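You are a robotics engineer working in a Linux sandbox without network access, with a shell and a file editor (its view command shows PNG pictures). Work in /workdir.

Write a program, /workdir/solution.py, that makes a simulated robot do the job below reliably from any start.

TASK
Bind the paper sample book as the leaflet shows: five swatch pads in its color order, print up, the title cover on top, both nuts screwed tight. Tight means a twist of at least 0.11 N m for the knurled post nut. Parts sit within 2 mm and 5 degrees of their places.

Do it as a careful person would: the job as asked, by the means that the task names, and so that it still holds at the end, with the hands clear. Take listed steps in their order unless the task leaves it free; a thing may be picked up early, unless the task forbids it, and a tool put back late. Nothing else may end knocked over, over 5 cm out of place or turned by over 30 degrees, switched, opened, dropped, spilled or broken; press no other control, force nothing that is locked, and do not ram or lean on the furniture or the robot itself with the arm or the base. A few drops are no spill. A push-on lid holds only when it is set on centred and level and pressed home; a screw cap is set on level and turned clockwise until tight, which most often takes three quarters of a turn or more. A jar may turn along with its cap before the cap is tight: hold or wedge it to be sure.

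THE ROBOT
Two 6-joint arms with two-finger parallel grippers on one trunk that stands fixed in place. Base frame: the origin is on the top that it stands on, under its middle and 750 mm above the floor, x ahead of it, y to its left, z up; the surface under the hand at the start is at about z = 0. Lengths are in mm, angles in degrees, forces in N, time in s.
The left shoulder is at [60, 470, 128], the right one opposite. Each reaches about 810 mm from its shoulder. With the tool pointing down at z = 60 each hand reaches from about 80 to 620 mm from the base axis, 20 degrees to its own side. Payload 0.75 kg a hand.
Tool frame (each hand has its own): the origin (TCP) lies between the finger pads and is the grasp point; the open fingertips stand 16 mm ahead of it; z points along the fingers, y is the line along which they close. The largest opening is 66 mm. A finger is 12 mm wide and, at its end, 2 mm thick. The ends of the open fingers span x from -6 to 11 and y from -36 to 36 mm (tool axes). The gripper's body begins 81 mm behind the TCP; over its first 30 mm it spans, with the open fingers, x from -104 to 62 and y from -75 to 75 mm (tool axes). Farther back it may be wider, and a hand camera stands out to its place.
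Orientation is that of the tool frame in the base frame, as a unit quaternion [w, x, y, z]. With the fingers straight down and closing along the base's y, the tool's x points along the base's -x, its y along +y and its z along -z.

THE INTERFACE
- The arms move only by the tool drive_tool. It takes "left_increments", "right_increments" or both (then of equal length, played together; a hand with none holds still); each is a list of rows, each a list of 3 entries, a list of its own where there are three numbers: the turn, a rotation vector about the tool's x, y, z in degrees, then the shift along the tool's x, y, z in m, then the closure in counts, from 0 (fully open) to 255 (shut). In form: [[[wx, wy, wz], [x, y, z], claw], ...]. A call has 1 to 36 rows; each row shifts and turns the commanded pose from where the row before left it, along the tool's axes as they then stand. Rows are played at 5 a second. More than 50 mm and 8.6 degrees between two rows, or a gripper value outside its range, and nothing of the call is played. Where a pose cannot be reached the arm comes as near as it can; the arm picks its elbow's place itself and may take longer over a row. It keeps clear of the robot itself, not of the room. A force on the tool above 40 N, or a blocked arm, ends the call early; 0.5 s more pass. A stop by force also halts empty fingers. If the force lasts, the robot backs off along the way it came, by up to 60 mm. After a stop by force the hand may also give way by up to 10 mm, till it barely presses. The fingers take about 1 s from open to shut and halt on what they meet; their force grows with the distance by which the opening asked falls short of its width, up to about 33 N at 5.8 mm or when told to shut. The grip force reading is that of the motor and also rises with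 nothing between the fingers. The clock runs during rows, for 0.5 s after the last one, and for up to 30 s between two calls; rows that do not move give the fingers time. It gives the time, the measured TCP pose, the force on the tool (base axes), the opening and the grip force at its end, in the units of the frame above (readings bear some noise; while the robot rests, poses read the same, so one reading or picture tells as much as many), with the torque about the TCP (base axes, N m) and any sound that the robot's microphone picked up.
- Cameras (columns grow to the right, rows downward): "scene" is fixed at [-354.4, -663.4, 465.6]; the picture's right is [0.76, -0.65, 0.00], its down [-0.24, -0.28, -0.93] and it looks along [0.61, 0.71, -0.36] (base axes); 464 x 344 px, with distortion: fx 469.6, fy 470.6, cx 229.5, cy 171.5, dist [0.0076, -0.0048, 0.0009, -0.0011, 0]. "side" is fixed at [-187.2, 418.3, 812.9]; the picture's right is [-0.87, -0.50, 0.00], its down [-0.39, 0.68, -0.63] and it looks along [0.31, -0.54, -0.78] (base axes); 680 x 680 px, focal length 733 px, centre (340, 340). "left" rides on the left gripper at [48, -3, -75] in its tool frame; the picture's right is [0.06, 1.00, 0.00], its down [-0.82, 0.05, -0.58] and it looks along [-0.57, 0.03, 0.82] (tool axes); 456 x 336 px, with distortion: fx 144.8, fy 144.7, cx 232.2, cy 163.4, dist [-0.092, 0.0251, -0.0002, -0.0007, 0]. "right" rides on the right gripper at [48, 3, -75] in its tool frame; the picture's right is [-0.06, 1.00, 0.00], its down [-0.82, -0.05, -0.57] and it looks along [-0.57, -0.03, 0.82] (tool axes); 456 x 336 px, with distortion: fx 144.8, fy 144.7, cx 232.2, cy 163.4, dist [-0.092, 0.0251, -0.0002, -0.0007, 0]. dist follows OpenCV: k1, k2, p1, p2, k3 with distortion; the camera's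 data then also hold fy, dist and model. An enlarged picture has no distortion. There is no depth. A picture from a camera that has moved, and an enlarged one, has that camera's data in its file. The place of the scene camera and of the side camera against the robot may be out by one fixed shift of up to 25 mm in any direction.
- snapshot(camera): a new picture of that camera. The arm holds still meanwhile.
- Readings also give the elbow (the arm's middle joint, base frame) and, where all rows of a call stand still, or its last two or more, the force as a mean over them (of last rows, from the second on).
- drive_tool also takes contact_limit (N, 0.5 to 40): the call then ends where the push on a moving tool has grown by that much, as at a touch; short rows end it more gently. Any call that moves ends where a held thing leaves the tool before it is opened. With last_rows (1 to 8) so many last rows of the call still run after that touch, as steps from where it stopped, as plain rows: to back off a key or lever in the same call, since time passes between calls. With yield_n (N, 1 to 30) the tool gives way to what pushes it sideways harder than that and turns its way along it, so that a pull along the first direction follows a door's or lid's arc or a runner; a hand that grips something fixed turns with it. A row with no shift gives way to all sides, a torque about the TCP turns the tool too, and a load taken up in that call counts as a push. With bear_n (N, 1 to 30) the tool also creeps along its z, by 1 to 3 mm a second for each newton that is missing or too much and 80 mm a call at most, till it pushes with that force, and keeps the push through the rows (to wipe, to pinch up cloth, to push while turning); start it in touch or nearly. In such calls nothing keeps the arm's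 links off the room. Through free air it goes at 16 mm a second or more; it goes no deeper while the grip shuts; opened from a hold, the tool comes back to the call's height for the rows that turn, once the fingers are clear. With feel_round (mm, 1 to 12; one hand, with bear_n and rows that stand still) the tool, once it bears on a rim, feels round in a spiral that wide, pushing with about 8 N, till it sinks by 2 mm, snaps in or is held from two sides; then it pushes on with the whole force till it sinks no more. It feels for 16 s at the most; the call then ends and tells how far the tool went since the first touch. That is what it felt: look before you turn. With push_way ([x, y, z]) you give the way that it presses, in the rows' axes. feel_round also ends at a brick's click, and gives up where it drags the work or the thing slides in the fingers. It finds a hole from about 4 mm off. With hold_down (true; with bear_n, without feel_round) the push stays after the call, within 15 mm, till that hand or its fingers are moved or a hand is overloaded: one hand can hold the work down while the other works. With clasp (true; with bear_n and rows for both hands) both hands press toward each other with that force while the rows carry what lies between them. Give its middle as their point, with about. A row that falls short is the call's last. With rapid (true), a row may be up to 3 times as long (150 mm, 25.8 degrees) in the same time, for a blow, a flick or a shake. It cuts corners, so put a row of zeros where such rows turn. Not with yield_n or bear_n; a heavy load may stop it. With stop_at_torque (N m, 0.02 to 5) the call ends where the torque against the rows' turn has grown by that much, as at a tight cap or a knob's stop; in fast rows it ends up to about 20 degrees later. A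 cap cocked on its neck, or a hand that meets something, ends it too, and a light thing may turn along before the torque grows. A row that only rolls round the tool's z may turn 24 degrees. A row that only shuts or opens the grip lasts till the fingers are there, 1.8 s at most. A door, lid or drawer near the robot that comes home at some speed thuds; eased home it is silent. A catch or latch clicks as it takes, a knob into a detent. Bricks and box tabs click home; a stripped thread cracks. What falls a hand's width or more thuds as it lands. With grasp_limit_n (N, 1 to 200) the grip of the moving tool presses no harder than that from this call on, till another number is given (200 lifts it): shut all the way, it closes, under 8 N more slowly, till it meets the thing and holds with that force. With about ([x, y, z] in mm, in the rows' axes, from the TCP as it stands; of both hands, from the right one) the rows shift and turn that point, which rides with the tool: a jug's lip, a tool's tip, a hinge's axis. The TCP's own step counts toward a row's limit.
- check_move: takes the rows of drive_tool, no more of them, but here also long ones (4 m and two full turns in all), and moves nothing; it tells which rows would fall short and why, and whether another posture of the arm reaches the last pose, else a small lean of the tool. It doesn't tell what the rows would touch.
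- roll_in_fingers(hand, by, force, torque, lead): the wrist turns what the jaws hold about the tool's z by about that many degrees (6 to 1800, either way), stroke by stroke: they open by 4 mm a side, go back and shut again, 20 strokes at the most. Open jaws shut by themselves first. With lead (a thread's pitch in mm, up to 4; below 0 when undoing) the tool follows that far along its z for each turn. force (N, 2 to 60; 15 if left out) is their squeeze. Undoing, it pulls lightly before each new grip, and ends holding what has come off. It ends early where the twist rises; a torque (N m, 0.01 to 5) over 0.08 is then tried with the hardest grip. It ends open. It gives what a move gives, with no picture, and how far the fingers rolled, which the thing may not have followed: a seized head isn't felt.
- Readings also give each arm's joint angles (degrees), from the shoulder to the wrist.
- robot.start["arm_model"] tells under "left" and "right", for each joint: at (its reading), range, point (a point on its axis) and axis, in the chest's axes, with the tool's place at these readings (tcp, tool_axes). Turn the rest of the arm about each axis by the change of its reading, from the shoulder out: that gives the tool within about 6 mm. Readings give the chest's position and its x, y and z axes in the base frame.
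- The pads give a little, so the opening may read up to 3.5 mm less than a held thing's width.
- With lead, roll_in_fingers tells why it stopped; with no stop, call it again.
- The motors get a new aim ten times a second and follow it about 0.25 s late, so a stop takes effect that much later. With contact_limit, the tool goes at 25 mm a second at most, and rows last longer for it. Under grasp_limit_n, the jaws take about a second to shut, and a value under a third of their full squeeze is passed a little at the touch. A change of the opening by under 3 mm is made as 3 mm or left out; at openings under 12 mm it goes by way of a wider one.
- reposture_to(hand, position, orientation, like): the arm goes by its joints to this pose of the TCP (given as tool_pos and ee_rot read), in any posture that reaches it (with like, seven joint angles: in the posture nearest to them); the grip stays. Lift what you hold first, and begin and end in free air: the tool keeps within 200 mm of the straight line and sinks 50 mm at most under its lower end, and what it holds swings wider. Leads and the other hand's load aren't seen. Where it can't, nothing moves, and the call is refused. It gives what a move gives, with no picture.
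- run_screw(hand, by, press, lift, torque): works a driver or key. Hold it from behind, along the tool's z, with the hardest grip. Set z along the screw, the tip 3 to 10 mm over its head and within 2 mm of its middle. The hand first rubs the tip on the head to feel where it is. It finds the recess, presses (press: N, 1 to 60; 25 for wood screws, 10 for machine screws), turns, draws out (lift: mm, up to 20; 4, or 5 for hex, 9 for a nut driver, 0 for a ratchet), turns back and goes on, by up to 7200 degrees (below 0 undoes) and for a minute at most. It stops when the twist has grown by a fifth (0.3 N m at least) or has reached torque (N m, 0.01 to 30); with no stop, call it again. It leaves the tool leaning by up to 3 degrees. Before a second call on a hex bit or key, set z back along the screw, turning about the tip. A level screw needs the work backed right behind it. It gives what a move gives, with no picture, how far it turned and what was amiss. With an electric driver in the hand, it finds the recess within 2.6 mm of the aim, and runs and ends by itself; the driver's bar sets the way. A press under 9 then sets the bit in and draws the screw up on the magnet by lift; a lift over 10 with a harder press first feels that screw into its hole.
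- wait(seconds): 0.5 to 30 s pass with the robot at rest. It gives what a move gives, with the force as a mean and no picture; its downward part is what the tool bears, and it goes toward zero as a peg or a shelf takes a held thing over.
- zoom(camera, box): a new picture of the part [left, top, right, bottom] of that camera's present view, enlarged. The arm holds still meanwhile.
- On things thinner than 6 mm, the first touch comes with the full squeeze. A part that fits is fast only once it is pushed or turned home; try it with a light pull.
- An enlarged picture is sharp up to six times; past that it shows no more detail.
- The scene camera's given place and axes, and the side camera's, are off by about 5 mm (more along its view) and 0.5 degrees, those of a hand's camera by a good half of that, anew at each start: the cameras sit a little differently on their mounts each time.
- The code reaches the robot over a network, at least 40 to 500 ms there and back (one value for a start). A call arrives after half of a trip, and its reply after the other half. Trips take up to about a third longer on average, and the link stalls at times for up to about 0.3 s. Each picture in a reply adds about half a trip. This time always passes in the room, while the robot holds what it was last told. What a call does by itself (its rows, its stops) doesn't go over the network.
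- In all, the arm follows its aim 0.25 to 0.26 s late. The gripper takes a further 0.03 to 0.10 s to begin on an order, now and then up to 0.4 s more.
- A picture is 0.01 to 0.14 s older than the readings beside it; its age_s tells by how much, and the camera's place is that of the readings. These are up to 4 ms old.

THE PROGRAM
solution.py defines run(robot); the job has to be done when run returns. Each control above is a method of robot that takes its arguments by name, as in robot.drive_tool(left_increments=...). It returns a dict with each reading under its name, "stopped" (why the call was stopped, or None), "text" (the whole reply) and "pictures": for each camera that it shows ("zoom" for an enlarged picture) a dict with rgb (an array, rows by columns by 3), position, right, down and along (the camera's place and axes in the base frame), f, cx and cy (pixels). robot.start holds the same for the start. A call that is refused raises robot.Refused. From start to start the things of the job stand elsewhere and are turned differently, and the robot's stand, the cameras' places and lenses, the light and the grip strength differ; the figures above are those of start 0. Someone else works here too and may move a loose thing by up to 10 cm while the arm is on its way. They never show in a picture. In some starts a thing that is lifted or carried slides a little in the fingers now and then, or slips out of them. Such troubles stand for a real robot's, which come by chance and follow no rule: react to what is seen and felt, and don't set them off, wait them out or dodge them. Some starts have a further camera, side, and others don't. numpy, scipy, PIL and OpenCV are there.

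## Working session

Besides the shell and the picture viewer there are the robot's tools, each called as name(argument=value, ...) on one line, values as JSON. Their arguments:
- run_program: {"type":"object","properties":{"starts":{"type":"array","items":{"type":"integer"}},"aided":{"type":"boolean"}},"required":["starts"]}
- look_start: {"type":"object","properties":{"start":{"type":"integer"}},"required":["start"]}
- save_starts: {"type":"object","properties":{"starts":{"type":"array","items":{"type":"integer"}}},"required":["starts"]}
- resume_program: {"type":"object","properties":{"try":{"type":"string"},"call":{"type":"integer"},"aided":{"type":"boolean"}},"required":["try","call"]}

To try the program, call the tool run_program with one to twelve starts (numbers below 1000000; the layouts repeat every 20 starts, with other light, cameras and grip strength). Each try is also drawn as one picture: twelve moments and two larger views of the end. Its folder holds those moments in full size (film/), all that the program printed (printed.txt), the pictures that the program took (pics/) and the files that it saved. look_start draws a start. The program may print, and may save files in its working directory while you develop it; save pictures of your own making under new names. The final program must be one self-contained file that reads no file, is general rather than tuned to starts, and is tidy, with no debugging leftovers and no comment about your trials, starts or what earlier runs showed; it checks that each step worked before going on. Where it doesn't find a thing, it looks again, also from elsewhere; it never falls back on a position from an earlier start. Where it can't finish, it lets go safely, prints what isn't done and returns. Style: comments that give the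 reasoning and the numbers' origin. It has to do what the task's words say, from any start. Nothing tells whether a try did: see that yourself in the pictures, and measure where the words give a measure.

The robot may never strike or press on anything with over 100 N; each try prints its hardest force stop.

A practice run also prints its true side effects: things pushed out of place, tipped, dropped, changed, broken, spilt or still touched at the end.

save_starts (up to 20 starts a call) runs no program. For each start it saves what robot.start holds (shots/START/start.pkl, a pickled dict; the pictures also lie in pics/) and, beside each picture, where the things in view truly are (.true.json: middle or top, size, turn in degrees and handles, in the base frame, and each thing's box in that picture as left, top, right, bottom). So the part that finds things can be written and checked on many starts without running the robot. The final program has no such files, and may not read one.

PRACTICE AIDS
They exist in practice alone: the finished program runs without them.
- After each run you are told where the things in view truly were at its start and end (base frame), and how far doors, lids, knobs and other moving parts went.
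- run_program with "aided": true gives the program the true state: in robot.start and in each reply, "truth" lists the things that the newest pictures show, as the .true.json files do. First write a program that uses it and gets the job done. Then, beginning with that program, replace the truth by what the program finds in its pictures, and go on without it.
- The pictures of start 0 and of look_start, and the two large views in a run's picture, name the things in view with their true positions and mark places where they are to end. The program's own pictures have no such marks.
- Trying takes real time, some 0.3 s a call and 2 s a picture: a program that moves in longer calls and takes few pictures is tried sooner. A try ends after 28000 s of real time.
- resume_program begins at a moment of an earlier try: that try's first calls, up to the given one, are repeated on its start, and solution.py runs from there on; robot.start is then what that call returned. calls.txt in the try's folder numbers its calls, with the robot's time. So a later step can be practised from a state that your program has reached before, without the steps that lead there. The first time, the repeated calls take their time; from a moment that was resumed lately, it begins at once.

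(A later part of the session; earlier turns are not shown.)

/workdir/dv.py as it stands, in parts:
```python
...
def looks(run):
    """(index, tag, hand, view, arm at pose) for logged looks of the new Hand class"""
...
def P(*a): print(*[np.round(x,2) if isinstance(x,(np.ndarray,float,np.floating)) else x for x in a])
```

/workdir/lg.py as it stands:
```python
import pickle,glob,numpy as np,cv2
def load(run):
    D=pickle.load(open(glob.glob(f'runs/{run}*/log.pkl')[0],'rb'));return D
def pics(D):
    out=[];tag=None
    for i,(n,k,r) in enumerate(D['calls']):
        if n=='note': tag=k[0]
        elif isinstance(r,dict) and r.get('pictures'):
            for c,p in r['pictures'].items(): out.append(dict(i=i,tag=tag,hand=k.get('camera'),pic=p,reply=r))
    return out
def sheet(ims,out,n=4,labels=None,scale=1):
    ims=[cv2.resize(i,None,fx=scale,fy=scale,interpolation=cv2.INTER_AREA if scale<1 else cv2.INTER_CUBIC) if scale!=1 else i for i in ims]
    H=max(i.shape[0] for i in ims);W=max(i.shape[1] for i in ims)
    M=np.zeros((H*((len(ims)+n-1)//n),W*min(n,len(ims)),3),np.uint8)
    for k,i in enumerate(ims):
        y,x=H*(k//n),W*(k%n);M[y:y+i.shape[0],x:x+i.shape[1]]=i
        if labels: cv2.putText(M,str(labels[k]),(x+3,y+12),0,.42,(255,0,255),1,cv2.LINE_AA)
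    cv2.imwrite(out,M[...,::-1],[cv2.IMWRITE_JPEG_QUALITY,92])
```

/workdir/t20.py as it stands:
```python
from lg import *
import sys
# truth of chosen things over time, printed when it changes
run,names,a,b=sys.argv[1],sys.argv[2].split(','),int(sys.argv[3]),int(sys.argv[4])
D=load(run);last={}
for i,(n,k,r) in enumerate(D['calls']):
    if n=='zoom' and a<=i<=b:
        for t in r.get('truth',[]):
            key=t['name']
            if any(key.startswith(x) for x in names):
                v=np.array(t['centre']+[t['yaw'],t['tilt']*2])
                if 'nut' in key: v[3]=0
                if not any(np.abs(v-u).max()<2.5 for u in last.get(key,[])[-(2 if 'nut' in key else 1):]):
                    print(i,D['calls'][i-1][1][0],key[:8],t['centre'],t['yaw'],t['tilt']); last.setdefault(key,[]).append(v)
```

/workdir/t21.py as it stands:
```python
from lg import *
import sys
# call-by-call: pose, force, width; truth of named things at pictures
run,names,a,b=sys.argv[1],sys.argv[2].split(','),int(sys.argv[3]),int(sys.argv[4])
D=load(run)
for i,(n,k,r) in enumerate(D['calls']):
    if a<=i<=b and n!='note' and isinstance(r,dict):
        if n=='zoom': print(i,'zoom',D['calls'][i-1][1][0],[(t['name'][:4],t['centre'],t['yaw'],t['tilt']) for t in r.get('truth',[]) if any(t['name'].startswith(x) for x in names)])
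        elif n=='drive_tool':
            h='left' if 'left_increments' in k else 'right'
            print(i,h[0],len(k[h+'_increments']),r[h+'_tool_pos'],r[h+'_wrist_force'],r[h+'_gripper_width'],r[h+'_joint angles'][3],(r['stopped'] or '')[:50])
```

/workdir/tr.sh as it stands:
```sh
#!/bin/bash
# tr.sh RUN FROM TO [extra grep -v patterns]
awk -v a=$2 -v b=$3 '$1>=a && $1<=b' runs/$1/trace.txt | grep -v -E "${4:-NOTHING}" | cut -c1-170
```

```bash
cd /workdir && cat > t24.py <<'E'
from dv import *
import glob,sys
for run in sorted(glob.glob('runs/%s_*'%sys.argv[1])):
    D=load(run[5:]);M={}
    for i,(n,k,r) in enumerate(D['calls']):
        if n=='zoom':
            note=D['calls'][i-1][1];h=k['camera'];m=note[3]
            if h not in M: M[h]=[m,None]
            elif M[h][1] is None and np.abs(m-M[h][0]).max()>1e-6: M[h][1]=(i,np.round((m-M[h][0])[:3,3],1).tolist())
    print(run[14:],{h[0]:v[1] for h,v in M.items()},end=' | ')
E
python3 t24.py 023; echo; ./tr.sh 023_start213 110 183 hover; python3 t20.py 023_start213 green,purple 0 300; ./tr.sh 023_start215 318 452 hover | head -50; python3 t20.py 023_start215 orange,purple 0 900
```

```text
200 {'r': (11, [-0.4, 0.7, 1.4]), 'l': (16, [-1.2, 2.9, 3.5])} | 201 {'r': (11, [5.4, -0.2, -0.9]), 'l': (16, [0.2, -2.0, -2.1])} | 203 {'r': (11, [-1.0, -1.2, -2.9]), 'l': (16, [1.2, 1.9, 1.0])} | 204 {'r': (11, [0.8, 0.9, 1.4]), 'l': (16, [1.8, 0.9, -2.2])} | 206 {'r': (11, [4.1, 0.2, -4.3]), 'l': (16, [1.3, 1.4, 0.9])} | 208 {'r': (11, [-2.0, -2.5, 0.4]), 'l': (16, [-2.2, -0.5, -2.5])} | 209 {'r': (11, [2.0, -0.6, 2.3]), 'l': None} | 213 {'r': None, 'l': (16, [0.8, -0.9, -0.2])} | 214 {'r': (688, [7.2, -1.5, -7.0]), 'l': (16, [-1.9, -0.8, 3.6])} | 215 {'r': (11, [0.5, 0.2, -1.8]), 'l': (16, [-2.7, 1.9, -2.3])} | 216 {'r':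 None, 'l': (16, [-1.6, 1.6, 0.3])} | 218 {'r': (11, [2.1, -0.4, -3.2]), 'l': (16, [-1.0, 3.1, -0.7])} | 
 113   still 1.0 [ 0.37  0.88  0.71 -0.26 -0.03  0.11]
 115   grip 49.0 22.2
 120     held 1.0 [ 1.41  0.21  2.37  0.03 -0.05 -0.2 ] 49.0
 128     held 0.99 [-0.04 -0.06 -0.02 -0.52  0.06  0.02] 49.0
 130   through 0.21 [0.46 0.82 0.  ]
 134 TROUBLE the left arm was stopped: stopped in row 8 (left hand): the held thing left the tool; the commanded pose is now the measured one
 138     touch 10 15.2 [ 0.3  0.3 -4.7]
 146   seat 0.38 [ -0.33  -3.4  -10.08  -0.33  -3.15  -9.03] [ 0.59  0.91 -0.15]
 146 TROUBLE the green pad is not on the posts
 158   sighted [297.2   -8.96  28.  ] -85.57
 164 TROUBLE the green pad is not where it was seen
 177   sighted [297.47 -10.75  28.  ] -85.61
 183 TROUBLE the green pad is not where it was seen
4 survey purple s [372.0, 190.0, 24.0] -87.0 0
4 survey green sw [202.0, 181.0, 24.0] -87.0 0
54 held purple s [275.0, -39.0, 88.0] -86.0 1
68 held purple s [275.0, -42.0, 74.0] -86.0 1
82 held purple s [275.0, -40.0, 65.0] -87.0 1
92 stack purple s [276.0, -42.0, 19.0] -87.0 0
119 held green sw [274.0, -41.0, 85.0] -86.0 1
127 held green sw [276.0, -42.0, 76.0] -86.0 1
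145 stack green sw [277.0, -40.0, 47.0] -87.0 65
 318   part [ 18.7  -13.26   2.92   0.     0.     0.28] True
 324   part [ 1.42  0.65  1.33 -0.   -0.    0.12] True
 330   still 1.0 [ 1.06 -0.9  -0.31 -0.01  0.03  0.05]
 332   grip 49.0 23.6
 337     held 1.0 [-0.86 -0.35 -0.42  0.29 -0.15 -0.06] 49.0
 344     held 1.0 [ 0.    0.02 -0.05  0.03 -0.   -0.01] 49.0
 346   through 0.27 [ 0.41  0.58 -0.  ]
 356     held 0.99 [-0.03  0.01 -0.03  0.18  0.24  0.02] 49.0
 356   sunk [3.96 4.7 ] [-0.1  -0.35 -4.41  0.28 -0.44 -0.07]
 357     step 22.28 [ 0.61  1.05 19.18  0.3  -0.34 -0.02] [-0.3  0.5 13.7]
 358     step 19.18 [ 0.81  1.15 18.68  0.63 -0.48  0.08] [ 1.2  0.9 15.3]
 361     held 0.92 [ 0.13  0.   -0.31  0.47  0.64  0.14] 49.0
 362     step 18.97 [ 1.15  1.29 19.07  0.63 -0.45 -0.04] [ 0.9 -0.4 14.9]
 365     held 0.95 [ 0.01  0.03 -0.16  0.41  0.63  0.05] 49.0
 366     step 19.22 [ 1.47  1.35 19.22  0.81 -0.51 -0.06] [ 0.8 -0.5 14.6]
 369     held 0.98 [ 0.03  0.01 -0.16  0.21  0.64  0.01] 49.0
 370     step 19.46 [ 1.64  1.39 19.46  0.74 -0.63 -0.05] [ 1.8  2.4 15.8]
 373     held 0.98 [-0.01  0.03 -0.1   0.22  0.53 -0.02] 49.0
 378   seat 1.0 [-0.58 -0.28 19.43 -0.58 -0.31 19.42] [ 0.2  -5.16  0.02]
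 381   grip 0.0 23.8
 381 TROUBLE the fingers missed the orange pad
 388   sighted [204.12 -31.19  69.63] -87.27
 392   part [  6.26 -15.33  -0.46  -0.    -0.    -1.18] True
 396   part [-0.76 -0.78 -1.18  0.    0.   -0.55] True
 404   still 1.0 [ 6.98 -0.55 -0.45  0.03 -0.45 -1.01]
 408   part [ 0.12 -0.08  0.18  0.    0.   -0.06] True
 415   still 1.0 [ 6.84 -0.54 -0.68 -0.   -0.79 -1.02]
 419   part [-0.21 -0.11 -0.2  -0.   -0.   -0.08] True
 425   still 1.0 [ 6.96 -0.23 -0.32  0.12 -0.48 -1.05]
 429   part [-0.35  0.23 -0.   -0.   -0.   -0.08] True
 438   still 1.0 [ 7.34 -0.09 -0.69 -0.03 -0.8  -0.96]
 442   part [ 0.17 -0.09 -0.08  0.    0.    0.04] True
 450   still 1.0 [ 7.06 -0.72 -0.21  0.26 -0.57 -0.99]
 450 TROUBLE the orange pad is not where it was seen
4 survey purple s [322.0, 190.0, 24.0] -87.0 0
4 survey orange s [348.0, -259.0, 24.0] 93.0 0
65 held purple s [226.0, -40.0, 92.0] -87.0 1
74 held purple s [226.0, -41.0, 75.0] -87.0 1
81 held purple s [225.0, -41.0, 60.0] -87.0 1
89 held purple s [226.0, -42.0, 21.0] -87.0 0
234 held purple s [226.0, -41.0, 18.0] -86.0 0
336 held orange s [225.0, -39.0, 91.0] -87.0 4
343 held orange s [223.0, -41.0, 72.0] -87.0 4
355 held orange s [223.0, -40.0, 63.0] -87.0 4
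360 held orange s [224.0, -39.0, 60.0] -87.0 4
377 stack orange s [225.0, -39.0, 59.0] -87.0 10
```

```bash
cd /workdir && python3 - <<'E'
from dv import *
ims=[];lab=[]
for run,ii in (('023_start213',(127,145,157,163)),('023_start215',(336,355,377,403)),('023_start216',(4,)),('023_start209',(7,)),('023_start214',(4,687))):
    L=looks(run)
    for i in ii:
        i=min(L,key=lambda k:abs(k-i));ims.append(L[i]['pic']['rgb']);lab.append('%s %d %s'%(run[9:],i,L[i]['tag']))
sheet(ims,'v/t1.jpg',4,lab,1)
E
python3 t21.py 023_start215 oran 376 382; ./tr.sh 023_start215 240 312 hover | grep -E "book|seat|top|sunk"; python3 t20.py 023_start215 yellow,green 0 400
```

```text
377 zoom stack [('oran', [225.0, -39.0, 59.0], -87.0, 10)]
379 r 2 [216.6, -43.8, 95.5] [-3.9, -9.2, -1.8] 66.0 86.8 
380 r 3 [216.7, -43.7, 94.8] [-2.0, -7.0, -0.9] 0.0 86.7 
381 r 3 [216.7, -43.7, 94.8] [-2.4, -7.1, 0.0] 20.0 86.7 
382 r 5 [217.0, -42.7, 114.8] [0.1, -1.3, -5.3] 20.0 84.2 
 261   sunk [-0.31  0.02] [-0.25 -0.61  0.02  0.44 -0.19  0.16]
 284   sunk [6.46 7.27] [ 0.11 -0.5  -6.9   0.11 -0.48 -0.13]
 308   seat 0.98 [-1.31 -4.71  1.57 -1.3  -4.64  1.19] [-0.36  5.33 -0.05]
 308   top 0.97
 312   book [ 0.18  1.26 -0.98  0.    0.    0.09] [-3.01  1.59]
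4 survey green sw [152.0, 181.0, 24.0] -87.0 0
4 survey yellow s [178.0, -269.0, 24.0] -87.0 0
148 held green sw [229.0, -39.0, 84.0] -87.0 1
155 held green sw [226.0, -42.0, 76.0] -86.0 1
164 held green sw [227.0, -42.0, 65.0] -86.0 0
173 stack green sw [226.0, -41.0, 27.0] -87.0 0
218 held yellow s [225.0, -43.0, 82.0] -87.0 6
225 held yellow s [220.0, -42.0, 71.0] -86.0 6
234 held yellow s [222.0, -41.0, 67.0] -86.0 7
238 held yellow s [222.0, -40.0, 86.0] -87.0 7
245 held yellow s [223.0, -42.0, 72.0] -86.0 6
260 held yellow s [223.0, -40.0, 67.0] -86.0 6
264 held yellow s [224.0, -41.0, 87.0] -87.0 6
270 held yellow s [224.0, -40.0, 72.0] -86.0 6
283 held yellow s [225.0, -41.0, 60.0] -87.0 6
290 held yellow s [225.0, -39.0, 36.0] -86.0 4
294 held yellow s [225.0, -40.0, 37.0] -86.0 6
307 stack yellow s [225.0, -39.0, 35.0] -87.0 0
```

View /workdir/v/t1.jpg

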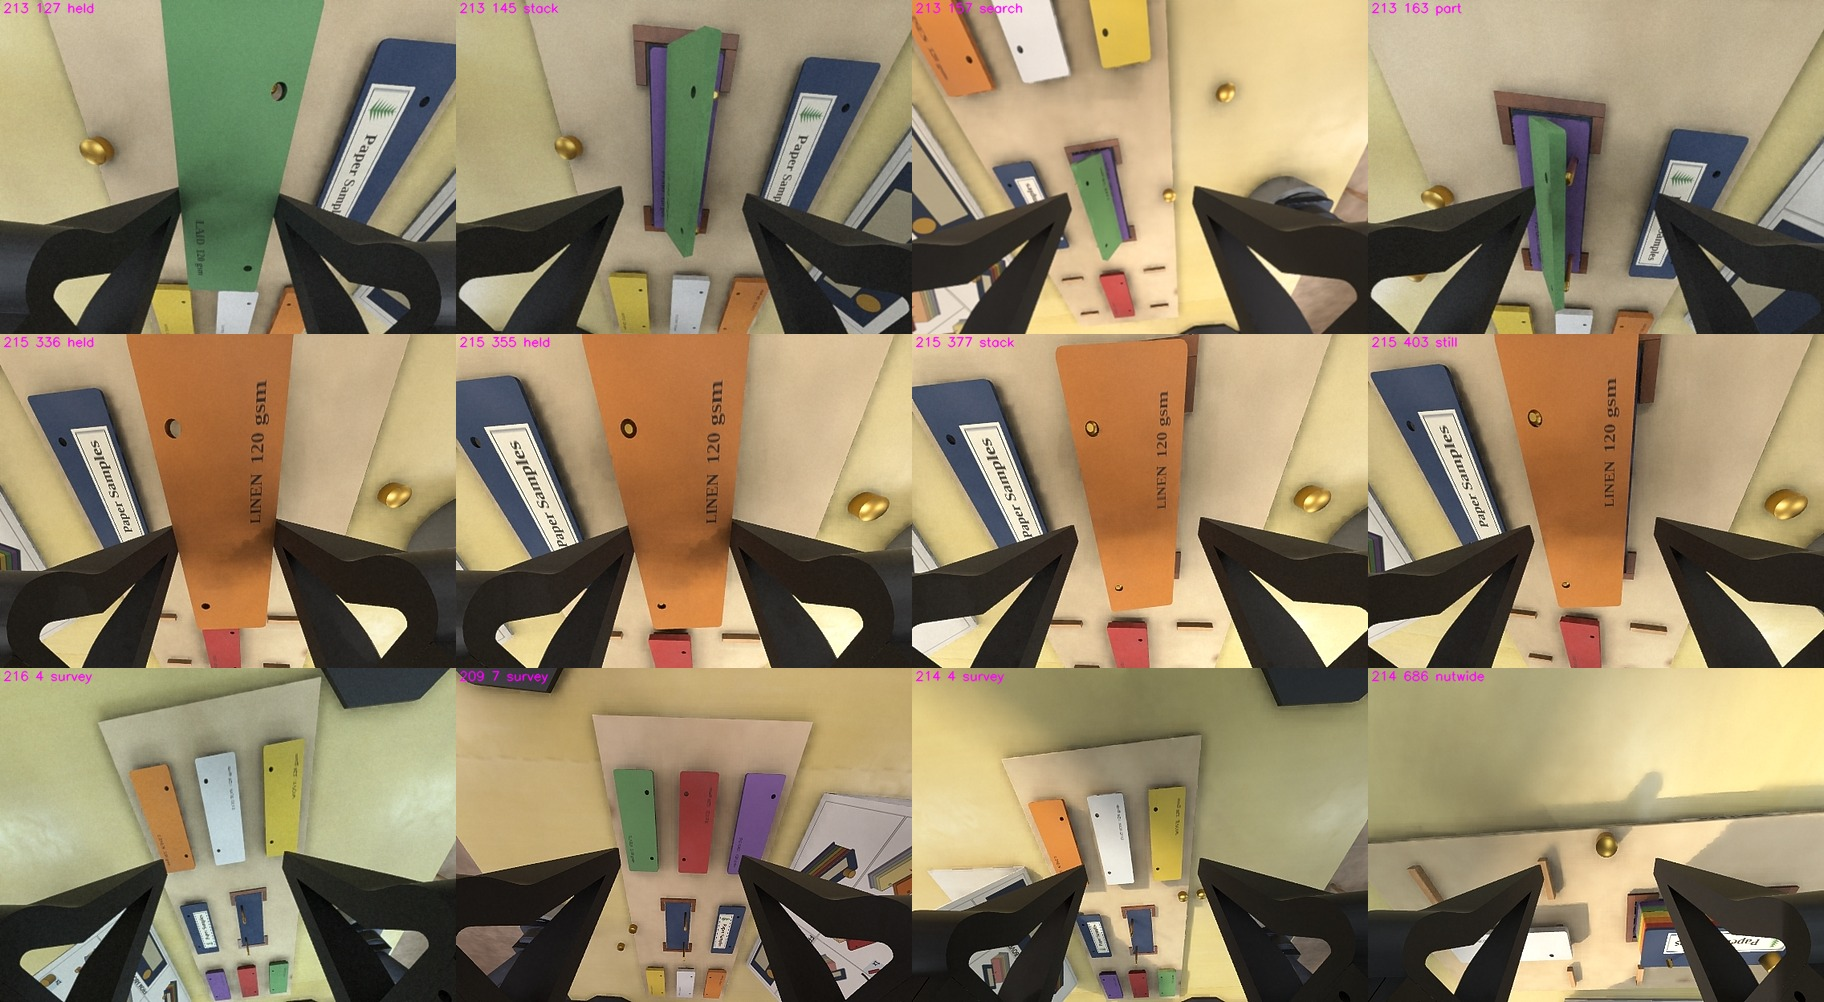

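```bash
cd /workdir && cat > t25.py <<'E'
from dv import *
import glob,sys
for run in sorted(glob.glob('runs/%s_*'%sys.argv[1])):
    D=load(run[5:]);out={'left':[],'right':[]};prev={}
    for i,(n,k,r) in enumerate(D['calls']):
        if n=='zoom':
            tag,q,bend=D['calls'][i-1][1][:3];h=k['camera']
            if tag=='still': out[h].append('P(%.1f,%.1f)'%tuple(bend[3:5]))
            if tag=='held' and prev.get(h)=='still':
                t=[t['tilt'] for t in r.get('truth',[]) if t['centre'][2]>70 and ('pad' in t['name'] or 'title' in t['name'])]
                out[h].append('B(%.1f,%.1f)t%s'%(*bend[3:5],t[0] if t else '?'))
            prev[h]=tag
    for h in out: print(run[14:],h[0],' '.join(out[h][:8]))
E
python3 t25.py 023
```

```text
200 l P(1.9,-1.3) P(2.0,-1.3) B(1.5,-1.5)t1 P(1.3,-1.3) B(1.5,-1.4)t1 P(0.8,-0.6) B(1.3,-1.4)t1
200 r P(-0.8,-1.1) B(-1.4,-1.5)t1 P(-2.4,-0.7) B(-1.2,-1.4)t1 P(-1.0,-1.4) B(-1.1,-1.0)t1
201 l P(-0.0,0.1) B(-0.5,-0.5)t1 P(-0.2,-0.8) B(-0.4,-0.6)t1 P(-1.4,0.4) B(-0.1,-0.3)t1 P(0.1,-0.1) B(-0.1,-0.4)t1
201 r P(-3.7,0.7) B(-3.2,0.9)t1 P(-4.1,1.3) B(-3.3,0.9)t1
203 l P(0.2,0.0) B(-0.1,-0.2)t1 P(0.2,-0.2) B(0.0,-0.2)t1 P(-0.8,0.4) B(-0.2,-0.3)t2 P(-0.1,-0.1) B(0.1,-0.3)t0
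203 r P(4.6,-0.7) B(3.7,-0.8)t2 P(4.1,0.1) B(4.2,-0.8)t2 P(4.0,0.1) B(4.4,-0.7)t1
204 l P(2.3,-1.1) B(2.6,-0.7)t1 P(2.3,-0.9) B(2.4,-0.7)t1 P(1.5,-0.3) B(2.5,-0.7)t1 P(2.5,-0.8) B(2.6,-0.8)t0
204 r P(-0.7,1.4) B(-0.7,1.7)t0 P(-1.0,1.3) B(-0.7,1.6)t1
206 l P(1.4,0.0) B(0.9,-0.3)t1 P(1.2,-0.2) B(1.1,-0.1)t1 P(0.5,0.9) B(1.4,-0.1)t1
206 r P(-0.9,1.8) B(0.4,2.6)t2 P(-1.0,1.7) B(0.4,2.6)t1 P(-1.4,2.1) B(-0.2,2.0)t2 P(-1.0,1.6) B(-0.6,1.6)t1
208 l P(0.3,0.8) B(0.4,1.2)t1 P(0.3,1.1) B(0.4,1.4)t1 P(0.4,1.2) B(0.5,1.4)t1 P(0.1,1.0) B(0.6,1.3)t1
208 r P(1.2,0.1) B(1.1,0.4)t1 P(0.9,0.4) B(1.3,0.3)t1
209 l P(1.7,-0.3) B(1.8,0.1)t2 P(1.8,0.0) B(1.9,0.3)t0 P(1.9,0.8) B(1.9,0.1)t1 P(1.8,-0.0) B(2.0,0.2)t1
209 r P(3.6,-0.3) B(3.0,-0.4)t2 P(3.5,0.0) B(3.4,-0.3)t1
213 l P(-0.0,3.4) B(-0.2,3.3)t1 P(-0.1,3.1) B(-0.0,3.6)t1
213 r 
214 l P(2.1,-0.1) B(2.3,-0.5)t1 P(2.2,-0.1) B(2.0,-0.3)t1 P(0.7,-0.2) B(2.1,-0.3)t2 P(2.2,0.1) B(2.2,-0.1)t0
214 r P(0.8,-1.0) B(0.8,-1.0)t0 P(0.5,-0.2) B(0.8,-1.0)t1
215 l P(4.4,-0.2) B(3.7,-0.4)t1 P(4.0,-0.3) B(4.0,-0.1)t1
215 r P(-6.6,-0.2) B(-0.6,2.6)t6 P(-6.8,-0.2) B(-3.0,1.6)t4 P(2.6,3.1) P(2.6,3.0) P(2.7,3.0) P(2.8,3.0)
216 l P(-0.3,-2.4) B(-0.3,-2.4)t1 P(-0.1,-2.4) B(-0.5,-2.3)t1 P(0.0,-1.6) B(-0.3,-2.4)t1
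216 r P(1.9,1.7) B(1.8,1.5)t0 P(0.6,2.5) B(2.0,1.7)t0 P(1.9,1.8) B(2.0,1.6)t1
218 l P(-1.4,0.7) B(-1.3,0.6)t1 P(-1.1,0.8) B(-1.3,0.8)t1 P(-2.0,1.6) B(-1.3,0.7)t1
218 r P(-2.0,-0.2) B(-2.5,-0.0)t1 P(-3.3,0.4) B(-2.3,-0.3)t1 P(-2.2,-0.5) B(-2.3,-0.4)t1
```

```bash
cd /workdir && cat > t26.py <<'E'
from dv import *
import glob,sys
# every loss of a held thing: when, where, and where it came to lie
for run in sorted(glob.glob('runs/%s_*'%sys.argv[1])):
    D=load(run[5:]);C=D['calls'];W={'left':66,'right':66};G={}
    for i,(n,k,r) in enumerate(C):
        if not isinstance(r,dict) or 'left_gripper_width' not in r: continue
        for h in W:
            w=r[h+'_gripper_width']
            if n=='drive_tool' and 'grasp_limit_n' in k and h+'_increments' in k: G[h]=(r['clock'],i,w)
            elif w<3 and W[h]>10:
                after=next(([(t['name'][:6],t['centre'],t['yaw'],t['tilt']) for t in c[2].get('truth',[]) if t['tilt']>2 and t['name'][:4] not in('leaf','tied')] for c in C[i:] if c[0]=='zoom'),None)
                print(run[14:],i,h[0],'held w',G[h][2],'for %.0f s'%(r['clock']-G[h][0]),'calls',i-G[h][1],n,len(k.get(h+'_increments',[])),r[h+'_tool_pos'],(r['stopped'] or '')[:18],after)
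            W[h]=w
E
python3 t26.py 023; python3 t20.py 023_start200 purple 0 120; python3 t20.py 023_start206 yellow 0 300;python3 t20.py 023_start206 knur 440 700; python3 t20.py 023_start214 knur 660 800;  ./tr.sh 023_start203 225 330 hover | grep -v held
```

```text
200 41 l held w 49.0 for 3 s calls 1 drive_tool 9 [322.9, 189.6, 116.0] stopped in row 8 ( []
206 200 r held w 49.0 for 30 s calls 20 drive_tool 9 [217.9, -36.2, 91.0] stopped in row 3 ( [('knurle', [109.0, -140.0, 9.0], -102.0, 89)]
208 722 r held w 16.9 for 4 s calls 1 drive_tool 23 [296.1, -43.5, 82.4] stopped in row 9 ( []
208 881 r held w 17.1 for 84 s calls 50 drive_tool 9 [284.3, 54.4, 81.4] stopped in row 8 ( []
213 134 l held w 49.0 for 28 s calls 20 drive_tool 5 [270.9, -57.9, 124.3]  [('green ', [277.0, -40.0, 47.0], -87.0, 65)]
4 survey purple s [322.0, 191.0, 24.0] -87.0 0
86 held purple s [226.0, -38.0, 86.0] -87.0 1
95 held purple s [225.0, -41.0, 74.0] -87.0 0
104 held purple s [225.0, -40.0, 55.0] -87.0 1
113 stack purple s [224.0, -41.0, 19.0] -87.0 0
4 survey yellow s [178.0, -269.0, 24.0] -87.0 0
185 held yellow s [225.0, -44.0, 86.0] -87.0 2
192 held yellow s [226.0, -41.0, 67.0] -87.0 2
207 stack yellow s [213.0, -43.0, 35.0] -87.0 0
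230 held yellow s [226.0, -42.0, 95.0] -86.0 1
236 held yellow s [226.0, -41.0, 74.0] -87.0 2
246 held yellow s [225.0, -42.0, 61.0] -87.0 1
253 held yellow s [224.0, -39.0, 35.0] -87.0 1
440 stack knurled  [109.0, -140.0, 9.0] -102.0 89
440 stack knurled  [103.0, -80.0, 7.0] -18.0 0
509 nutwide knurled  [344.0, -248.0, 20.0] -180.0 87
562 nutwide knurled  [342.0, -239.0, 19.0] 157.0 0
562 nutwide knurled  [103.0, -80.0, 7.0] -18.0 0
601 heldnut knurled  [247.0, -89.0, 101.0] -113.0 1
617 top knurled  [343.0, -238.0, 19.0] 162.0 0
617 top knurled  [103.0, -80.0, 7.0] -18.0 0
646 heldnut knurled  [243.0, -88.0, 102.0] 72.0 1
653 post knurled  [343.0, -238.0, 19.0] 162.0 0
653 post knurled  [245.0, -85.0, 98.0] 72.0 3
664 heldnut knurled  [244.0, -86.0, 69.0] 71.0 0
671 open knurled  [343.0, -238.0, 19.0] 162.0 0
668 end knurled  [289.0, 59.0, 64.0] -113.0 0
668 end knurled  [189.0, -99.0, 19.0] -1.0 0
707 heldnut knurled  [293.0, -30.0, 92.0] 86.0 1
714 post knurled  [289.0, 59.0, 64.0] -113.0 0
714 post knurled  [293.0, -28.0, 92.0] 86.0 3
727 heldnut knurled  [295.0, -33.0, 70.0] 67.0 20
744 top knurled  [289.0, 60.0, 64.0] -112.0 0
744 top knurled  [186.0, -100.0, 19.0] -20.0 0
773 heldnut knurled  [295.0, -37.0, 100.0] 70.0 1
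782 post knurled  [289.0, 60.0, 64.0] -112.0 0
782 post knurled  [297.0, -33.0, 99.0] 70.0 3
793 heldnut knurled  [295.0, -36.0, 69.0] 69.0 0
800 open knurled  [288.0, 58.0, 64.0] -112.0 0
 226   part [-17.3   17.51   0.35  -0.    -0.    -0.44] True
 232   part [-0.16  0.54  0.49  0.    0.   -0.23] True
 240   still 1.0 [-0.96  0.99 -0.11  0.06  0.12  0.07]
 242   grip 48.9 26.0
 258   through 0.12 [ 1.61 -0.35  0.  ]
 274   sunk [-0.67 -1.12] [-0.71 -0.5   0.54  1.26  0.27 -0.02]
 286   through 0.13 [0.33 0.15 0.  ]
 294   sunk [-0.8  -1.04] [0.27 0.02 0.7  0.79 0.14 0.28]
 306   through 0.09 [ 0.73 -0.65  0.  ]
 311   sunk [-0.37 -0.53] [-0.75  0.63  0.34  0.39  0.09  0.15]
 312 TROUBLE the holes of the orange pad missed the posts
 316     touch 10 11.3 [ 6.9  6.1 -2.2]
 317     touch 6 5.1 [-0.8 -1.2  1.3]
 318     touch 2 2.1 [1.3 1.5 2.4]
 319     touch -2 -0.2 [-0.7  0.6  6.8]
 320     touch -6 -0.4 [-0.5 -0.6 20.2]
 327   seat 0.0 [-0.  0. -0.  0.  0.  0.] [0. 0. 0.]
 327 TROUBLE the orange pad is not on the posts
```

```bash
cd /workdir && ls && wc -l src/*.py && cat all.sh mk.sh && cat src/a_geom.py src/b_arm.py
```

```text
__pycache__
all.sh
c1.py
dv.py
err.pkl
explib.py
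f1.py
f2.py
kin0.py
lg.py
m1.py
m2.pkl
m2.py
m3.npy
m3.py
m4.py
mk.sh
mont.py
pics
runs
shots
sol_full.py
solution.py
src
src_ctx3
st.py
start0
summ.py
t1.py
t10.py
t11.py
t12.py
t13.py
t14.py
t15.py
t16.py
t17.py
t18.py
t19.py
t2.py
t20.py
t21.py
t22.py
t23.py
t24.py
t25.py
t26.py
t3.py
t4.py
t5.py
t6.py
t7.py
t8.py
t9.py
tr.sh
v
vis0.py
   53 src/a_geom.py
  261 src/b_arm.py
  392 src/c_see.py
  166 src/d_hand.py
   29 src/dev.py
  172 src/e_book.py
  174 src/f_nut.py
  227 src/g_job.py
   35 src/x1.py
   89 src/x2.py
   22 src/x3.py
   33 src/x4.py
   44 src/x5.py
   28 src/x6.py
   92 src/x7.py
   20 src/x8.py
   11 src/x9.py
 1848 total
#!/bin/bash
/workdir/mk.sh src/e_book.py src/f_nut.py src/g_job.py
#!/bin/bash
# usage: mk.sh tail...   -> solution.py (dev build)
cd /workdir; cat src/a_geom.py src/b_arm.py src/c_see.py src/d_hand.py "$@" src/dev.py > solution.py; python3 -m py_compile solution.py
import cv2
import numpy as np
from scipy.optimize import least_squares
from scipy.spatial.transform import Rotation


# ---------------------------------------------------------------- poses (4 x 4 matrices; mm and degrees)

def pose(position=(0, 0, 0), turn=(0, 0, 0)):
    """A pose from a position and a rotation vector (or a rotation matrix)."""
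    T = np.eye(4)
    T[:3, :3] = turn if np.ndim(turn) == 2 else Rotation.from_rotvec(turn, degrees=True).as_matrix()
    T[:3, 3] = position
    return T


def inverse(T):
    return pose(-T[:3, :3].T @ T[:3, 3], T[:3, :3].T)


def apply(T, points):
    return np.asarray(points, float) @ T[:3, :3].T + T[:3, 3]


def turn_of(T):
    return Rotation.from_matrix(T[:3, :3]).as_rotvec(degrees=True)


def difference(A, B):
    """Shift and turn that lead from pose B to pose A, in the axes that both are given in."""
    return np.r_[A[:3, 3] - B[:3, 3], turn_of(A @ inverse(B))]


def heading(T):
    return np.degrees(np.arctan2(T[1, 0], T[0, 0]))


def lean(T):
    """Angle between a thing's z axis and the vertical."""
    return np.degrees(np.arccos(np.clip(T[2, 2], -1, 1)))


def raised(T, height):
    return pose((0, 0, height)) @ T


def pointing_down(position, yaw, tilt=0):
    """Tool pose with its x axis (the camera's side) toward yaw; a tilt above 0 lifts that side."""
    return pose(position, (0, 0, yaw)) @ pose(turn=(180, 0, 0)) @ pose(turn=(0, tilt, 0))


def unit(v):
    return v / np.linalg.norm(v, axis=-1, keepdims=True)


class Trouble(Exception):
    """A step did not work; the caller may try it another way."""


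# ---------------------------------------------------------------- one arm

class Arm:
    """Moves one arm. All poses here are as its motors read them.

    Each joint trails its command by a friction band, and breaks loose in jumps of 0.2 to 0.6 degrees
    (1 to 3 mm at the tool). So the command is set ahead of the goal by the lag that the joint showed
    last, and exact places are reached with a short run-up, on which the joints slide instead of jump.
    """

    JOINTS = [0, 1, 3, 4, 5, 6]                             # the third of the seven readings is no joint
    BAND = np.array([0.16, 1.15, 0.4, 0.12, 0.22, 0.2])     # half the friction band, measured (degrees)
    SAG = np.array([0, -1.3, -0.3, 0, 0, 0])                # the band's middle, from the arm's weight
    RUN_UP = np.array([0.8, 3.4, 1.8, 1.3, -1.6, 1.5])      # wider than the bands; signs as in a descent
    EASE = [1, 1, 0.65, 0.35, 0.12, 0, 0, 0]                # a run-up, row by row
    SHOULDER = np.arange(6) == 1
    OPENING = 66.0

    def __init__(self, robot, hand):
        self.robot, self.hand = robot, hand
        model = robot.start["arm_model"][hand]
        chest = np.array(robot.start["chest position"])
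        self.zero = np.array(model["at"])[self.JOINTS]
        self.limits = np.array(model["range"])[self.JOINTS]
        self.points = np.array(model["point"])[self.JOINTS] + chest
        self.axes = unit(np.array(model["axis"])[self.JOINTS])
        self.tool = pose(np.array(model["tcp"]) + chest,
                         Rotation.from_matrix(np.array(model["tool_axes"]).T).as_matrix())
        self.shoulder = self.points[1]
        self.side = np.sign(self.shoulder[1])
        self.claw = 0
        self.bend = np.zeros(6)             # by so much the joints truly stand off their readings
        self.read(robot.start)
        self.aim = self.q.copy()            # the joints' command, as far as it is known
        self.middle = np.zeros(6)           # command minus reading in the middle of the friction band

    def read(self, reply):
        w, x, y, z = reply[self.hand + "_ee_rot"]
        self.as_read = pose(reply[self.hand + "_tool_pos"], Rotation.from_quat([x, y, z, w]).as_matrix())
        # The joint readings have only 0.1 degrees (0.9 mm at the tool), the tool's place is finer.
        self.q = self.solve(self.as_read, np.array(reply[self.hand + "_joint angles"])[self.JOINTS], bent=False)
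        self.width = reply[self.hand + "_gripper_width"]
        self.force = np.array(reply[self.hand + "_wrist_force"])
        self.reply, self.rested = reply, False

    @property
    def at(self):
        return self.forward(self.q)

    def chain(self, q, bent=True):
        """The tool's pose at these joint angles, and how it changes for a degree of each joint."""
        T, axes, points = np.eye(4), [], []
        turns = Rotation.from_rotvec(self.axes * (q - self.zero)[:, None], degrees=True).as_matrix()
        for axis, point, R in zip(self.axes, self.points, turns):
            axes.append(T[:3, :3] @ axis)
            points.append(apply(T, point))
            T = T @ pose(point - R @ point, R)
        T = T @ self.tool
        if bent:
            T[:3, :3] = pose(turn=self.bend @ axes)[:3, :3] @ T[:3, :3]
        return T, np.vstack([np.radians(np.cross(axes, T[:3, 3] - points)).T, np.transpose(axes)])

    def forward(self, q, bent=True):
        return self.chain(q, bent)[0]

    def solve(self, T, q, bent=True):
        q = np.array(q, float)
        for _ in range(60):
            now, J = self.chain(q, bent)
            miss = difference(T, now)
            if np.abs(miss).max() < 1e-3:
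                break
            step = np.linalg.solve(J.T @ J + 1e-4 * np.eye(6), J.T @ miss)
            q += step / max(1, np.abs(step).max() / 20)
        return q

    def joints_for(self, T):
        """Joint angles for a pose, elbow up, or None if it is out of reach.

        The margins leave room for the friction bands, and keep the elbow off its stretched place."""
        toward = T[:3, 3] - self.shoulder
        swing = -self.side * np.degrees(np.arctan2(toward[1], toward[0]))
        q = np.array([swing, 15, 80, 0, 80, 0])
        q[5] = (turn_of(inverse(self.forward(q)) @ T)[2]) * np.sign(self.axes[5] @ self.tool[:3, 2])
        q = self.solve(T, q)
        q[5] = (q[5] + 180) % 360 - 180
        margin = np.array([4, 4, 14, 4, 4, 4])
        inside = np.all((q > self.limits[:, 0] + margin) & (q < self.limits[:, 1] - margin))
        return q if inside and np.abs(difference(T, self.forward(q))).max() < 0.1 else None

    def reaches(self, *poses):
        return all(self.joints_for(T) is not None for T in poses)

    def row(self, start, end):
        step = inverse(self.forward(start, bent=False)) @ self.forward(end, bent=False)
        return [turn_of(step).tolist(), (step[:3, 3] / 1000).tolist(), int(self.claw)]

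    def rows(self, path):
        """The rows that take the command through these joint angles, each with the angles at its end."""
        last = self.aim
        for q in path:
            way = difference(self.forward(q), self.forward(last))
            turn = max(np.linalg.norm(way[3:]), abs(q[5] - last[5]))
            count = 1 + int(max(np.linalg.norm(way[:3]) / 46, turn / 8))    # a row's limits
            for end in np.linspace(last, q, count + 1)[1:]:
                yield self.row(last, end), end
                last = end

    def clears(self, T):
        """Whether the tool can come down to a pose without meeting the robot's own stand."""
        above, there = self.joints_for(raised(T, 90)), self.joints_for(raised(T, -8))
        if above is None or there is None:
            return False
        path = [*np.linspace(self.q, above, 4), there]
        rows = [self.row(start, end) for start, end in zip(path, path[1:])]
        return "fall short" not in self.robot.check_move(**{self.hand + "_increments": rows})["text"]

    def play(self, path, **options):
        """Sends a list of joint commands. Returns why the call was stopped, or None."""
        steps = list(self.rows(path))
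        for first in range(0, len(steps), 36):
            rows, ends = zip(*steps[first:first + 36])
            self.read(self.robot.drive_tool(**{self.hand + "_increments": list(rows)}, **options))
            self.aim = ends[-1]
            if self.reply["stopped"]:
                self.lose_aim()
                return self.reply["stopped"]
        return None

    def play_through(self, path):
        stopped = self.play(path)
        if stopped:
            raise Trouble("the %s arm was stopped: %s" % (self.hand, stopped))

    def lose_aim(self):
        """After a move that the robot ended or made by itself the command is near the reading."""
        self.aim = self.q.copy()
        self.middle = self.SAG.copy()

    def line(self, goal, step):
        """Joint angles along the straight way from here to a pose, starting and ending gently."""
        end = self.joints_for(goal)
        if end is None:
            raise Trouble("the %s arm cannot reach %s" % (self.hand, np.round(goal[:3, 3])))
        way = difference(goal, self.at)
        turn = max(np.abs(end - self.q)[3:].max(), np.linalg.norm(way[3:]))
        count = int(np.ceil(max(np.linalg.norm(way[:3]) / step, turn / 6.5))) + 2
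        speed = np.minimum(np.minimum(np.arange(count) + 1, count - np.arange(count)), 2)
        path = []
        for part in np.cumsum(speed) / speed.sum():
            between = self.q + part * (end - self.q)
            T = self.forward(between)
            T[:3, 3] = goal[:3, 3] - (1 - part) * way[:3]
            path.append(self.solve(T, between))
        return path

    def move(self, goal, step=35):
        """Drives straight to a pose in free air, each joint's command ahead by its lag; learns the lags anew."""
        commands, start, last = [], self.q.copy(), self.q
        way = np.clip((self.aim - self.q - self.middle) / self.BAND, -1, 1)
        for q in self.line(goal, step):
            way = np.clip(way + (q - last) / 0.1, -1, 1)
            commands.append(q + self.middle + way * self.BAND)
            last = q
        self.play_through(commands + commands[-1:])
        sliding = (np.abs(way) == 1) & ((self.q - start) * way > 0.5)
        self.middle[sliding] = (self.aim - self.q - way * self.BAND)[sliding]

    def run_up(self, goal, joints, gain):
        """Backs the chosen joints off and slides them to their goal; learns from what they miss it by.

        All commands end in the middle of their bands, where the next rows' scatter moves the joints least."""
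        side = joints * np.sign(self.RUN_UP) * self.BAND
        rest = np.where(joints, goal, self.q) + self.middle
        self.play_through([rest + side - joints * self.RUN_UP * part for part in self.EASE] + [rest])
        self.middle += gain * joints * (goal - self.q)

    def hover(self, goal, height, points, tolerance):
        """Comes to rest so far over a pose that the shoulder joint alone can bring the tool down to it.

        points (tool frame) are to arrive within the tolerance, sideways. The wrist joints make up for what
        the big joints miss, as their levers are short. Each run-up scatters by about 0.4 mm, so it is
        repeated till one is good. Returns the shoulder's angle at the pose."""
        q = self.solve(goal, self.q)
        above = q + self.SHOULDER * height / self.chain(q)[1][2, 1]

        def misses(wrist=(0, 0, 0)):
            there = self.forward(np.where(self.SHOULDER, q, self.q + np.r_[0, 0, 0, wrist]))
            return (apply(there, points) - apply(goal, points))[:, :2]

        def too_high():
            return np.min(apply(self.at, points)[:, 2] - apply(goal, points)[:, 2]) - height

        if np.abs(difference(self.forward(above), self.at)).max() > 6:
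            self.move(raised(self.forward(above), 10))
        for attempt in range(24):
            gain = max(1 / (1 + attempt), 0.3)
            nudge = least_squares(lambda x: np.r_[misses(x).ravel(), 0.1 * x], np.zeros(3)).x
            if not -1.5 < too_high() < 2.5 or np.abs(nudge).max() > 0.9:
                self.run_up(above, np.ones(6, bool), gain)
            elif np.linalg.norm(misses(), axis=1).max() > tolerance * (1 + attempt / 24):
                need = np.abs(nudge) / [1, 1, 3]        # the last joint's lever is the shortest
                self.run_up(self.q + np.r_[0, 0, 0, nudge], np.r_[0, 0, 0, need] > 0.4 * need.max(), gain)
            else:
                break
        self.note('hover', attempt, np.linalg.norm(misses(), axis=1).max(), too_high())  #DEV
        return q[1]

    def sink(self, angle, further=0.0):
        """Lowers the tool by the shoulder joint alone, in one row, to that angle and so many mm further."""
        angle += self.middle[1] + self.BAND[1] - further / self.chain(self.q)[1][2, 1]
        self.play_through([np.where(self.SHOULDER, angle, self.aim)] * 2)

    def shake_toward(self, goal):
        """Leans toward a near pose that something may block, while the wrist circles and comes to rest.

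        The arm's spring is 0.75 N for each mm that the goal lies beyond the block; the circles are 2 mm wide."""
        q = self.solve(goal, self.q)
        rest = q + self.middle + np.sign(q - self.q) * self.BAND * [0, 1, 1, 0, 0, 0]
        phase = np.radians(72 * np.arange(12))[:, None]
        circles = np.c_[np.zeros((12, 3)), 0.9 * np.cos(phase), 0.9 * np.sin(phase), 1.2 * np.sin(0.7 * phase)]
        self.play_through(rest + circles * np.clip(np.linspace(2, 0, 12), 0, 1)[:, None])

    def touch_down(self, goal):
        """Lowers the tool toward a pose that may be 10 mm out, till it stays behind its command; then eases off."""
        for height in range(10, -15, -4):
            q = self.solve(raised(goal, height), self.q)
            self.play_through([q + self.middle + np.sign(q - self.q) * self.BAND] * 2)
            P('    touch', height, self.at[2, 3] - goal[2, 3], self.force)  #DEV
            if self.at[2, 3] - goal[2, 3] > height + 4.5:
                break
        self.ease_off()

    def ease_off(self):
        self.play_through([self.q + self.middle])

    def roll(self, by, step=8, **options):
        """Turns the last joint alone, clockwise from above. Returns why the call was stopped, or None."""
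        joint = (np.arange(6) == 5) * np.sign(self.axes[5] @ self.tool[:3, 2])
        return self.play(np.linspace(self.aim, self.aim + by * joint, 2 + int(abs(by) / step))[1:], **options)

    def level(self, thing):
        """Corrects the bend of the wrist by a thing (tool frame) that is known to lie level."""
        for _ in range(2):
            T, J = self.chain(self.q)
            turn = np.degrees(np.cross((T @ thing)[:3, 2], (0, 0, 1)))
            self.bend[3:5] += np.linalg.lstsq(J[3:5, 3:5], turn[:2], rcond=0.1)[0]

    def grip(self, width, force=None):
        """Sets the opening, or shuts (width 0) with that force."""
        self.claw = round(255 * (1 - width / self.OPENING))
        self.play([self.aim] * 3, **({"grasp_limit_n": force} if force else {}))

    def note(self, *a):  #DEV
        if hasattr(self.robot, 'calls'): self.robot.note(*a)  #DEV
```

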